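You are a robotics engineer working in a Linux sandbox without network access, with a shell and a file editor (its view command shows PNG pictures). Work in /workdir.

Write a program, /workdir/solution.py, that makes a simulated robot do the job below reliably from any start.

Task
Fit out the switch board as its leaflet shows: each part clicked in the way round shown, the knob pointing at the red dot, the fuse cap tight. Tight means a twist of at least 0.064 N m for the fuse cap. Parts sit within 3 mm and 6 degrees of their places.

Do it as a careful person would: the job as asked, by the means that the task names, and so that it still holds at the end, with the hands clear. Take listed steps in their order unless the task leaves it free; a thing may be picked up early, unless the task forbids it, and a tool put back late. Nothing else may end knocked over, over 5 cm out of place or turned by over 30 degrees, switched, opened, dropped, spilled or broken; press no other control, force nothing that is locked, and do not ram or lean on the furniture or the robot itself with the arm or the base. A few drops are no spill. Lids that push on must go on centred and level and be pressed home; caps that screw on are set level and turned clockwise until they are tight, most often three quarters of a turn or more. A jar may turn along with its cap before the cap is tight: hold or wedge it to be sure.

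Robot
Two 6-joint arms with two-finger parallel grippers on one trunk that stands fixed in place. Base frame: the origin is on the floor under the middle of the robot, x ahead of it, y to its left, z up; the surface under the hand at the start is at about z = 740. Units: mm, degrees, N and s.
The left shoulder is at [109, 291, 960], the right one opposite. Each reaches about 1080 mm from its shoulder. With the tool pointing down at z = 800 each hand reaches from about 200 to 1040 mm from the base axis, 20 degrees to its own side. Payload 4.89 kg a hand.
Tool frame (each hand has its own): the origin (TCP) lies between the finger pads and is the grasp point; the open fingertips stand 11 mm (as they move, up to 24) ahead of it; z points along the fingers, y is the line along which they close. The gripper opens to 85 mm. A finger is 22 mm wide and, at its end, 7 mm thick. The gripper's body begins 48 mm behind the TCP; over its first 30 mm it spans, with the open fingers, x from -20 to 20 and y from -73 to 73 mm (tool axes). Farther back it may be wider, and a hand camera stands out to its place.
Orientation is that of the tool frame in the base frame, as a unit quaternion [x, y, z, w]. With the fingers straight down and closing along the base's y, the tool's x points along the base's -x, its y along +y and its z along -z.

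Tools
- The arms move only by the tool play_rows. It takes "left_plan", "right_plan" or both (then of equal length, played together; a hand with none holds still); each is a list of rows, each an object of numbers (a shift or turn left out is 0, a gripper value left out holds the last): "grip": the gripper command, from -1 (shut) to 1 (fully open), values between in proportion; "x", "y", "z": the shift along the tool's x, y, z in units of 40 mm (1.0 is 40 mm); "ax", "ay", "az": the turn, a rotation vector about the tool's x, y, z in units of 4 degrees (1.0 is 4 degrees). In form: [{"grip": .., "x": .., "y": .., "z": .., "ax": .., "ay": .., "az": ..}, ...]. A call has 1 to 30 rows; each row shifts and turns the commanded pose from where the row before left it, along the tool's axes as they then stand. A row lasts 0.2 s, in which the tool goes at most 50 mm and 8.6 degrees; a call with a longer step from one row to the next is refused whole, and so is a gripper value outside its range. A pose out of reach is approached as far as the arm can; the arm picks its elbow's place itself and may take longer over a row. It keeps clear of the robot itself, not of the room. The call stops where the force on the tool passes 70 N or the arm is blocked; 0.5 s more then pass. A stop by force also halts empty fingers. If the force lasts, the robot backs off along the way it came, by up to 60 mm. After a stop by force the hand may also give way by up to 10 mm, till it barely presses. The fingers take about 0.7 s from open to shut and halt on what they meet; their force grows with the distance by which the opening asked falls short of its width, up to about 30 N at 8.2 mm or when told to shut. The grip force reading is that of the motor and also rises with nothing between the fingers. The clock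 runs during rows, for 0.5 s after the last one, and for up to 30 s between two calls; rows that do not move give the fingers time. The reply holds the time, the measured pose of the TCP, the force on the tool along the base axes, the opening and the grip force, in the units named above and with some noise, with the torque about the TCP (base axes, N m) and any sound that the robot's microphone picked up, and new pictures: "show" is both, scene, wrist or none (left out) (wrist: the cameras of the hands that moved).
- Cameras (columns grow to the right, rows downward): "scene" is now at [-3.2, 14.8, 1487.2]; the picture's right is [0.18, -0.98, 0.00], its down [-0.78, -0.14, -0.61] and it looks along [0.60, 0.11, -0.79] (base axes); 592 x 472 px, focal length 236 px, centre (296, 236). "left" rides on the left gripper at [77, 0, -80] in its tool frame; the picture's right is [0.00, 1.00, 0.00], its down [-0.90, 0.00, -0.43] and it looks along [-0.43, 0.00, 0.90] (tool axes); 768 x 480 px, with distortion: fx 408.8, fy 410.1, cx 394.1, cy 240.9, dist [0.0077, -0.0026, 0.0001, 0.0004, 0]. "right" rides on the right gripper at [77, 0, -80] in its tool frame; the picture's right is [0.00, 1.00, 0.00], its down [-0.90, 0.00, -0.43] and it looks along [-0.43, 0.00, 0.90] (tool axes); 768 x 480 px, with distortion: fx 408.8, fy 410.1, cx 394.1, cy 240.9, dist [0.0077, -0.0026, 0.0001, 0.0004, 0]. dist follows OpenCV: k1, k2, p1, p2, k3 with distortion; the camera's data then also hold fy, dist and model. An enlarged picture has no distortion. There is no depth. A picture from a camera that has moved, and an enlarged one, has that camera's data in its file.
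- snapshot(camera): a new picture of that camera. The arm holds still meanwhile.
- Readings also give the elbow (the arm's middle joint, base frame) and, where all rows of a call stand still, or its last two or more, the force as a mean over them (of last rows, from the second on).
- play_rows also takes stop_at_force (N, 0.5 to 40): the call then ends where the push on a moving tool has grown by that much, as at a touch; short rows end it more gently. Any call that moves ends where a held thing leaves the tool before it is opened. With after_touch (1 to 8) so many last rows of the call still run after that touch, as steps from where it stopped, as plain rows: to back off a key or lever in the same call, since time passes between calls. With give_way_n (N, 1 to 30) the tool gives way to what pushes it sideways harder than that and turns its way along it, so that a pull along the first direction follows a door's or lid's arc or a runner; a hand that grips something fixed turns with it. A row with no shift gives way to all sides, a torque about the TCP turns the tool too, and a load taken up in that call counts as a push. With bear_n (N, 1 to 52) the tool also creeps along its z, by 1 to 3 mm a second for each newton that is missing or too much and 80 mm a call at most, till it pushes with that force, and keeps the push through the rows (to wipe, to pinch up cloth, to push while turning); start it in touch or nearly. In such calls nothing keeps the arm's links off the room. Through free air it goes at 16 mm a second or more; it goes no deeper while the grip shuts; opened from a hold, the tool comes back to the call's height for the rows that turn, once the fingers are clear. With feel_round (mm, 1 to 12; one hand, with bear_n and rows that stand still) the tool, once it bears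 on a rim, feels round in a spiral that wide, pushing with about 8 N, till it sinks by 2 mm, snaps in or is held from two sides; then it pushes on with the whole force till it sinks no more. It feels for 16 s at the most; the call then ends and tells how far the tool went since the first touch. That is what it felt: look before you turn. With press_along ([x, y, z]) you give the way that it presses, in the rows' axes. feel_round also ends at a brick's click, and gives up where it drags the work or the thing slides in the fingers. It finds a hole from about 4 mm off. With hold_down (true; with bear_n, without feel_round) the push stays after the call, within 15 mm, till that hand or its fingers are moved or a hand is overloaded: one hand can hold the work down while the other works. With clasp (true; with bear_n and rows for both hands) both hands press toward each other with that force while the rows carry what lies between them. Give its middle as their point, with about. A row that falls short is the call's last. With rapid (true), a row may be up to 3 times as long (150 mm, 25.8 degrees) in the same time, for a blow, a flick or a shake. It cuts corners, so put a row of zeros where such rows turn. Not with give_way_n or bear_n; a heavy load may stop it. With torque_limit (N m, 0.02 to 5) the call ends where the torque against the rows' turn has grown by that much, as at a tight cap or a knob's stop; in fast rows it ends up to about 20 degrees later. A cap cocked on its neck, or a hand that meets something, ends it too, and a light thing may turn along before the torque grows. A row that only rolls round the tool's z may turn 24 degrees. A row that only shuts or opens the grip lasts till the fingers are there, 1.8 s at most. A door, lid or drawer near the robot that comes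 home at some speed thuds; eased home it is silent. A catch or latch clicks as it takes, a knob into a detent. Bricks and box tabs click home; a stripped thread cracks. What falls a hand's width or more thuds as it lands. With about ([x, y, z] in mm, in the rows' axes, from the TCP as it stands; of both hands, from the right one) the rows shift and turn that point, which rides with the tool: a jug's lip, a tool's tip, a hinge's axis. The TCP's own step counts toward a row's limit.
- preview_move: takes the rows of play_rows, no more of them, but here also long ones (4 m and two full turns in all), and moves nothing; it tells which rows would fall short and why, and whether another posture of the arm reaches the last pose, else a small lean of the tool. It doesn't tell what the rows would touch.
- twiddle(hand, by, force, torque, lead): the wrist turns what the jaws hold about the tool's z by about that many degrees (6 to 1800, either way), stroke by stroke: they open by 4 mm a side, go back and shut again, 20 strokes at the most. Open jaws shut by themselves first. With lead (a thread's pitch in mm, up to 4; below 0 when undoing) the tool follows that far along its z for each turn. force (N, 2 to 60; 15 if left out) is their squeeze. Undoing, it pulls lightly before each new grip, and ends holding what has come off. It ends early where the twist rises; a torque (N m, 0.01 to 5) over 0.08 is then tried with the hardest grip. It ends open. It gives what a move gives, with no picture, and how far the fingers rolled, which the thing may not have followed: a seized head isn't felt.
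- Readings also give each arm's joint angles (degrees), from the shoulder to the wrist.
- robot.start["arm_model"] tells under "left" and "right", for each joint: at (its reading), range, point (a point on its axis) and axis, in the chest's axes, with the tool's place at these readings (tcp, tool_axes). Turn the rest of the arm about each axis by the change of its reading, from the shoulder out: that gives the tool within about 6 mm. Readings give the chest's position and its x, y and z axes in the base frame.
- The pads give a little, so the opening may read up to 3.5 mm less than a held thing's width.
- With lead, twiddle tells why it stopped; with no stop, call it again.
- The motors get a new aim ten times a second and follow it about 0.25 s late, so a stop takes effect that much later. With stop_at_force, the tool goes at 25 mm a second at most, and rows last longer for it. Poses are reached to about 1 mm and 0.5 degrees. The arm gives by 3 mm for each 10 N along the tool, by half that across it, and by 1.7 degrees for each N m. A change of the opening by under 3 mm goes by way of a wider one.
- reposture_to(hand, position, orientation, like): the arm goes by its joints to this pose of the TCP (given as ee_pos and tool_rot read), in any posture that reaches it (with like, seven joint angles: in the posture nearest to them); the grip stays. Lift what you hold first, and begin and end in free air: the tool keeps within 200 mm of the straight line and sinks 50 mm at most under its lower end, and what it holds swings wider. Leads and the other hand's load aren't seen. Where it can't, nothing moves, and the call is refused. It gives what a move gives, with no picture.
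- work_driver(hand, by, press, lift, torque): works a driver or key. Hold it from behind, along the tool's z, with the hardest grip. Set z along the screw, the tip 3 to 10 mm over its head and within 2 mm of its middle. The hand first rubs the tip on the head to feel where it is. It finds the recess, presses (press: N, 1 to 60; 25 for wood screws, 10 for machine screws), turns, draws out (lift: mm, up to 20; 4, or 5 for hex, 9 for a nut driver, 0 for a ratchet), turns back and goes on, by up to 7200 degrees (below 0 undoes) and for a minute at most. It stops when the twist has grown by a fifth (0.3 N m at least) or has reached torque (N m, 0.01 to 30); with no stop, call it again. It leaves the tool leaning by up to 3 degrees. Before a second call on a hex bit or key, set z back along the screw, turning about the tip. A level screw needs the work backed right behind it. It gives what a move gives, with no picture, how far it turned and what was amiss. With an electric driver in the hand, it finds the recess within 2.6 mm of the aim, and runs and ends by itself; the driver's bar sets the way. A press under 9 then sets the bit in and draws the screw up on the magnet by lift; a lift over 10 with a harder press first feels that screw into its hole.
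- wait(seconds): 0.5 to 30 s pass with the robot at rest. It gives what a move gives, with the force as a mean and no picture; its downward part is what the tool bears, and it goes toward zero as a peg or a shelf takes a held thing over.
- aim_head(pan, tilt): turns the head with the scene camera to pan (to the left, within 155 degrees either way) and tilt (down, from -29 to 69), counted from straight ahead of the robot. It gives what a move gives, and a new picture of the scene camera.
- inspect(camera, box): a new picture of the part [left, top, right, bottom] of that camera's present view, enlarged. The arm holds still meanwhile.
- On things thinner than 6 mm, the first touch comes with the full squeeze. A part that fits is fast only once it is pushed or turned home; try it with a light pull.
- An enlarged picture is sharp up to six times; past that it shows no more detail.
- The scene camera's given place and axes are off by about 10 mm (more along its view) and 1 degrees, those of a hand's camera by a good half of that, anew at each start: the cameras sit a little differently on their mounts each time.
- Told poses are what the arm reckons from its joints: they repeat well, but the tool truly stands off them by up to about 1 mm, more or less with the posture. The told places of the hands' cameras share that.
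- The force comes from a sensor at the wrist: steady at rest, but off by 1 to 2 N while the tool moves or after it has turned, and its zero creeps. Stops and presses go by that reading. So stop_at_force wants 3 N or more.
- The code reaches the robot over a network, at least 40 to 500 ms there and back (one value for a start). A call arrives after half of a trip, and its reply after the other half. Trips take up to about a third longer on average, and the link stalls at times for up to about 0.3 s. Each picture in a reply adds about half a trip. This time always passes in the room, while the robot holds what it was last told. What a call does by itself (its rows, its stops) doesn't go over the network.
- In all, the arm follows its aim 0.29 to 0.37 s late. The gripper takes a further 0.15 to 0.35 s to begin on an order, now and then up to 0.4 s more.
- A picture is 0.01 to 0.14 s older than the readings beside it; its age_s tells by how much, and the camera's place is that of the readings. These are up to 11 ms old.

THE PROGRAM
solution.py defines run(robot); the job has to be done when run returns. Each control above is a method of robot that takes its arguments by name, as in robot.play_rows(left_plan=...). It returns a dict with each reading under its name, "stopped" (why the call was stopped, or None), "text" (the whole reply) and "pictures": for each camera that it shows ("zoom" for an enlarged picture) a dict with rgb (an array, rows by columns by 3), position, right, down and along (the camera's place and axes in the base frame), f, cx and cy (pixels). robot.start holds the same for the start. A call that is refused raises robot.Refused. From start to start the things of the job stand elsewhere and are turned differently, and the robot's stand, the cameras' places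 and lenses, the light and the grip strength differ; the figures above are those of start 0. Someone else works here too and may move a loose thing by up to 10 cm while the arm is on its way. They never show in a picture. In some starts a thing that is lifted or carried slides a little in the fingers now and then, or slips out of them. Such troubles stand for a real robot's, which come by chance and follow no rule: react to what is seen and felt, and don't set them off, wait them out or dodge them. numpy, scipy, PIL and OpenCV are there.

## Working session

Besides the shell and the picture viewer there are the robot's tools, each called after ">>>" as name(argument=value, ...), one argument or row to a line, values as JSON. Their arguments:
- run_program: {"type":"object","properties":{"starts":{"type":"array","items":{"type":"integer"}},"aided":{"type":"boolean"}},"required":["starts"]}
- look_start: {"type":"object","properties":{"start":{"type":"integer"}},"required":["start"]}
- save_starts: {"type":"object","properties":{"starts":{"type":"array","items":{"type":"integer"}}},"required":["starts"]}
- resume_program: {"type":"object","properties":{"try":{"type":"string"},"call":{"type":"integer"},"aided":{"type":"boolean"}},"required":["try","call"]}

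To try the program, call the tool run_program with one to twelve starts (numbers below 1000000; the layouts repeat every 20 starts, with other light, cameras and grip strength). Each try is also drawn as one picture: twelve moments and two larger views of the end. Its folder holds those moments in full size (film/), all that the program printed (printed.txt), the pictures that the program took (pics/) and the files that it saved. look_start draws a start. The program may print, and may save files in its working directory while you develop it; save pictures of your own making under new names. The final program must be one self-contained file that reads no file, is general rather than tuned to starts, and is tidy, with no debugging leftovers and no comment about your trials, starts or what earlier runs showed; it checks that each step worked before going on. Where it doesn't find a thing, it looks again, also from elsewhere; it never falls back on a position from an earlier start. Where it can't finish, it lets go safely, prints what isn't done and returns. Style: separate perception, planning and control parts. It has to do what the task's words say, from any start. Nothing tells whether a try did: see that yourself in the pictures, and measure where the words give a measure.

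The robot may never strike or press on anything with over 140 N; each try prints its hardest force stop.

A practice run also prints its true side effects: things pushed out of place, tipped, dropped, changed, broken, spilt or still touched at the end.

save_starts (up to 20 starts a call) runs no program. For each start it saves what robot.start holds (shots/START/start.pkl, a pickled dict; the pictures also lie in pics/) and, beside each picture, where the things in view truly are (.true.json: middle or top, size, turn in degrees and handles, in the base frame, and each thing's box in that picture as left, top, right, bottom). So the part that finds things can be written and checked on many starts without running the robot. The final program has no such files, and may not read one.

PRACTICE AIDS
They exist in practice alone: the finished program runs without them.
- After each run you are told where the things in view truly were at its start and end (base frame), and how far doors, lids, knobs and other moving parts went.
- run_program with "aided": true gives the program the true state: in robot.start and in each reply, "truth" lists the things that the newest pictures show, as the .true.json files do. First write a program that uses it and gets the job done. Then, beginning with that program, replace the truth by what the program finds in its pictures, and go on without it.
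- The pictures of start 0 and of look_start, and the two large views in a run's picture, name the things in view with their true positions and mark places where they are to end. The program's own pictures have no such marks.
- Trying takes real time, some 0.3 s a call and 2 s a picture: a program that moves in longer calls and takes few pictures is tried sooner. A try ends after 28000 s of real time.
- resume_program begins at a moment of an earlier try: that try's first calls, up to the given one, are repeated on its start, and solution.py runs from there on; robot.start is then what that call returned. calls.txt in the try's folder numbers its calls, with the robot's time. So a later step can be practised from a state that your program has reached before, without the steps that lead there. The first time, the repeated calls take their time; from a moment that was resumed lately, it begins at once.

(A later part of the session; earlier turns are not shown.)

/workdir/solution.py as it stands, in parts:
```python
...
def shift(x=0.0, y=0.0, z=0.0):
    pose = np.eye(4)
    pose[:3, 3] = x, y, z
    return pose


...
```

```bash
cd /workdir && python3 - <<'E'
import glob,cv2,numpy as np
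rows=[]
for s in (104,110):
    F=sorted(glob.glob(f'runs/044_start{s}/film/*'))[:12]
    print([f.split('/')[-1] for f in F])
    L=[]
    for f in F[:6]+F[-1:]:
        im=cv2.imread(f); h,w=im.shape[:2]
        c=im[int(.33*h):int(.63*h),int(.35*w):int(.35*w)+int(.3*h)]
        c=cv2.resize(c,(260,260),interpolation=cv2.INTER_CUBIC)
        cv2.line(c,(130,0),(130,260),(0,255,0),1); cv2.line(c,(0,150),(260,150),(0,255,0),1)
        cv2.putText(c,f'{s} '+f.split('/')[-1],(4,16),0,.5,(255,0,255),2); L.append(c)
    rows.append(np.hstack(L))
cv2.imwrite('dev/shift.png',np.vstack(rows))
L=[]
for n in (283,289,301,307,308,320,326,327):
    im=cv2.imread(f'runs/044_start109/pics/{n}_zoom.png'); im=cv2.resize(im,(420,320),interpolation=cv2.INTER_AREA); im=np.uint8(255*(im/255)**.7)
    cv2.putText(im,str(n),(4,16),0,.6,(255,0,255),2); L.append(im)
cv2.imwrite('dev/f109.png',np.vstack([np.hstack(L[:4]),np.hstack(L[4:])]))
E
grep -n "def fit_fuse" -A45 solution.py
```

```text
['00_0s.png', '01_23s.png', '02_59s.png', '03_89s.png', '04_150s.png', '05_191s.png', '06_227s.png', '07_284s.png', '08_350s.png', '09_438s.png', '10_549s.png', '11_688s.png']
['00_0s.png', '01_22s.png', '02_49s.png', '03_82s.png', '04_148s.png', '05_188s.png', '06_256s.png', '07_319s.png', '08_398s.png', '09_499s.png', '10_624s.png', '11_778s.png']
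```

View /workdir/dev/shift.png

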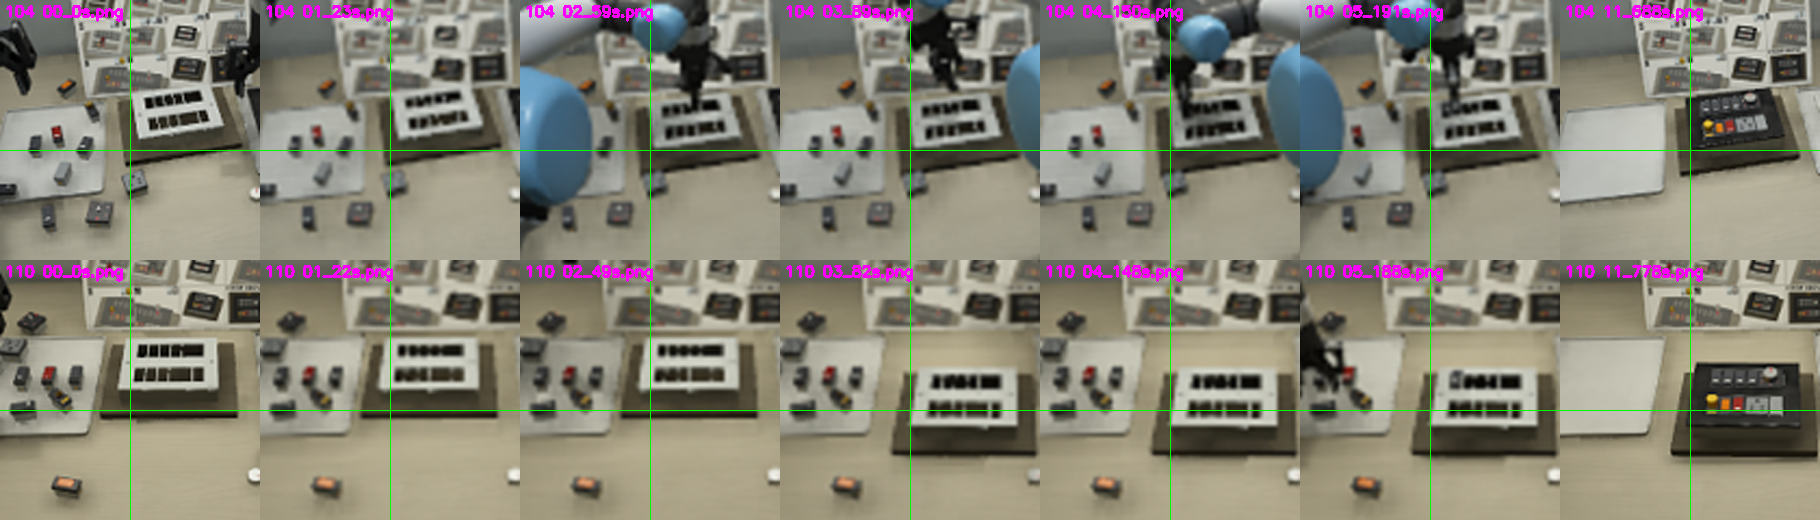

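View /workdir/dev/f109.png

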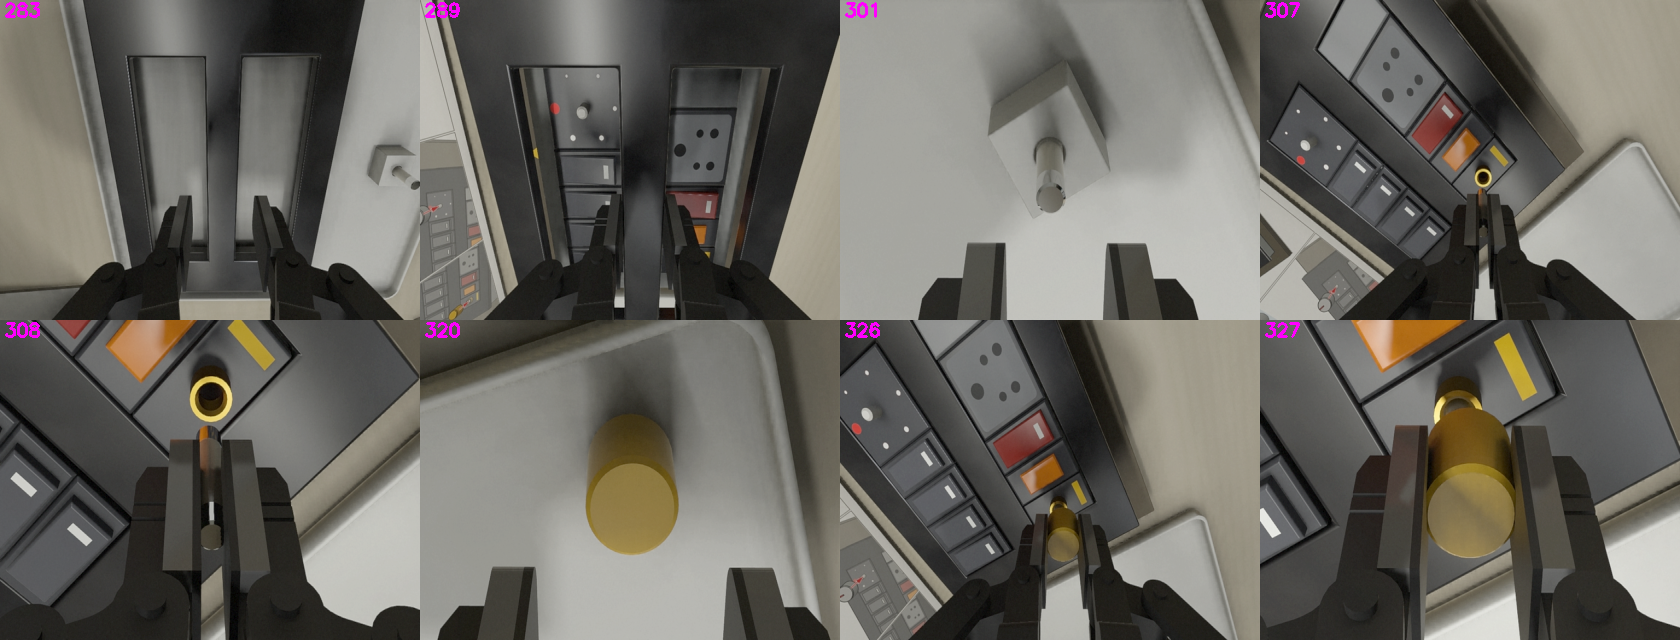

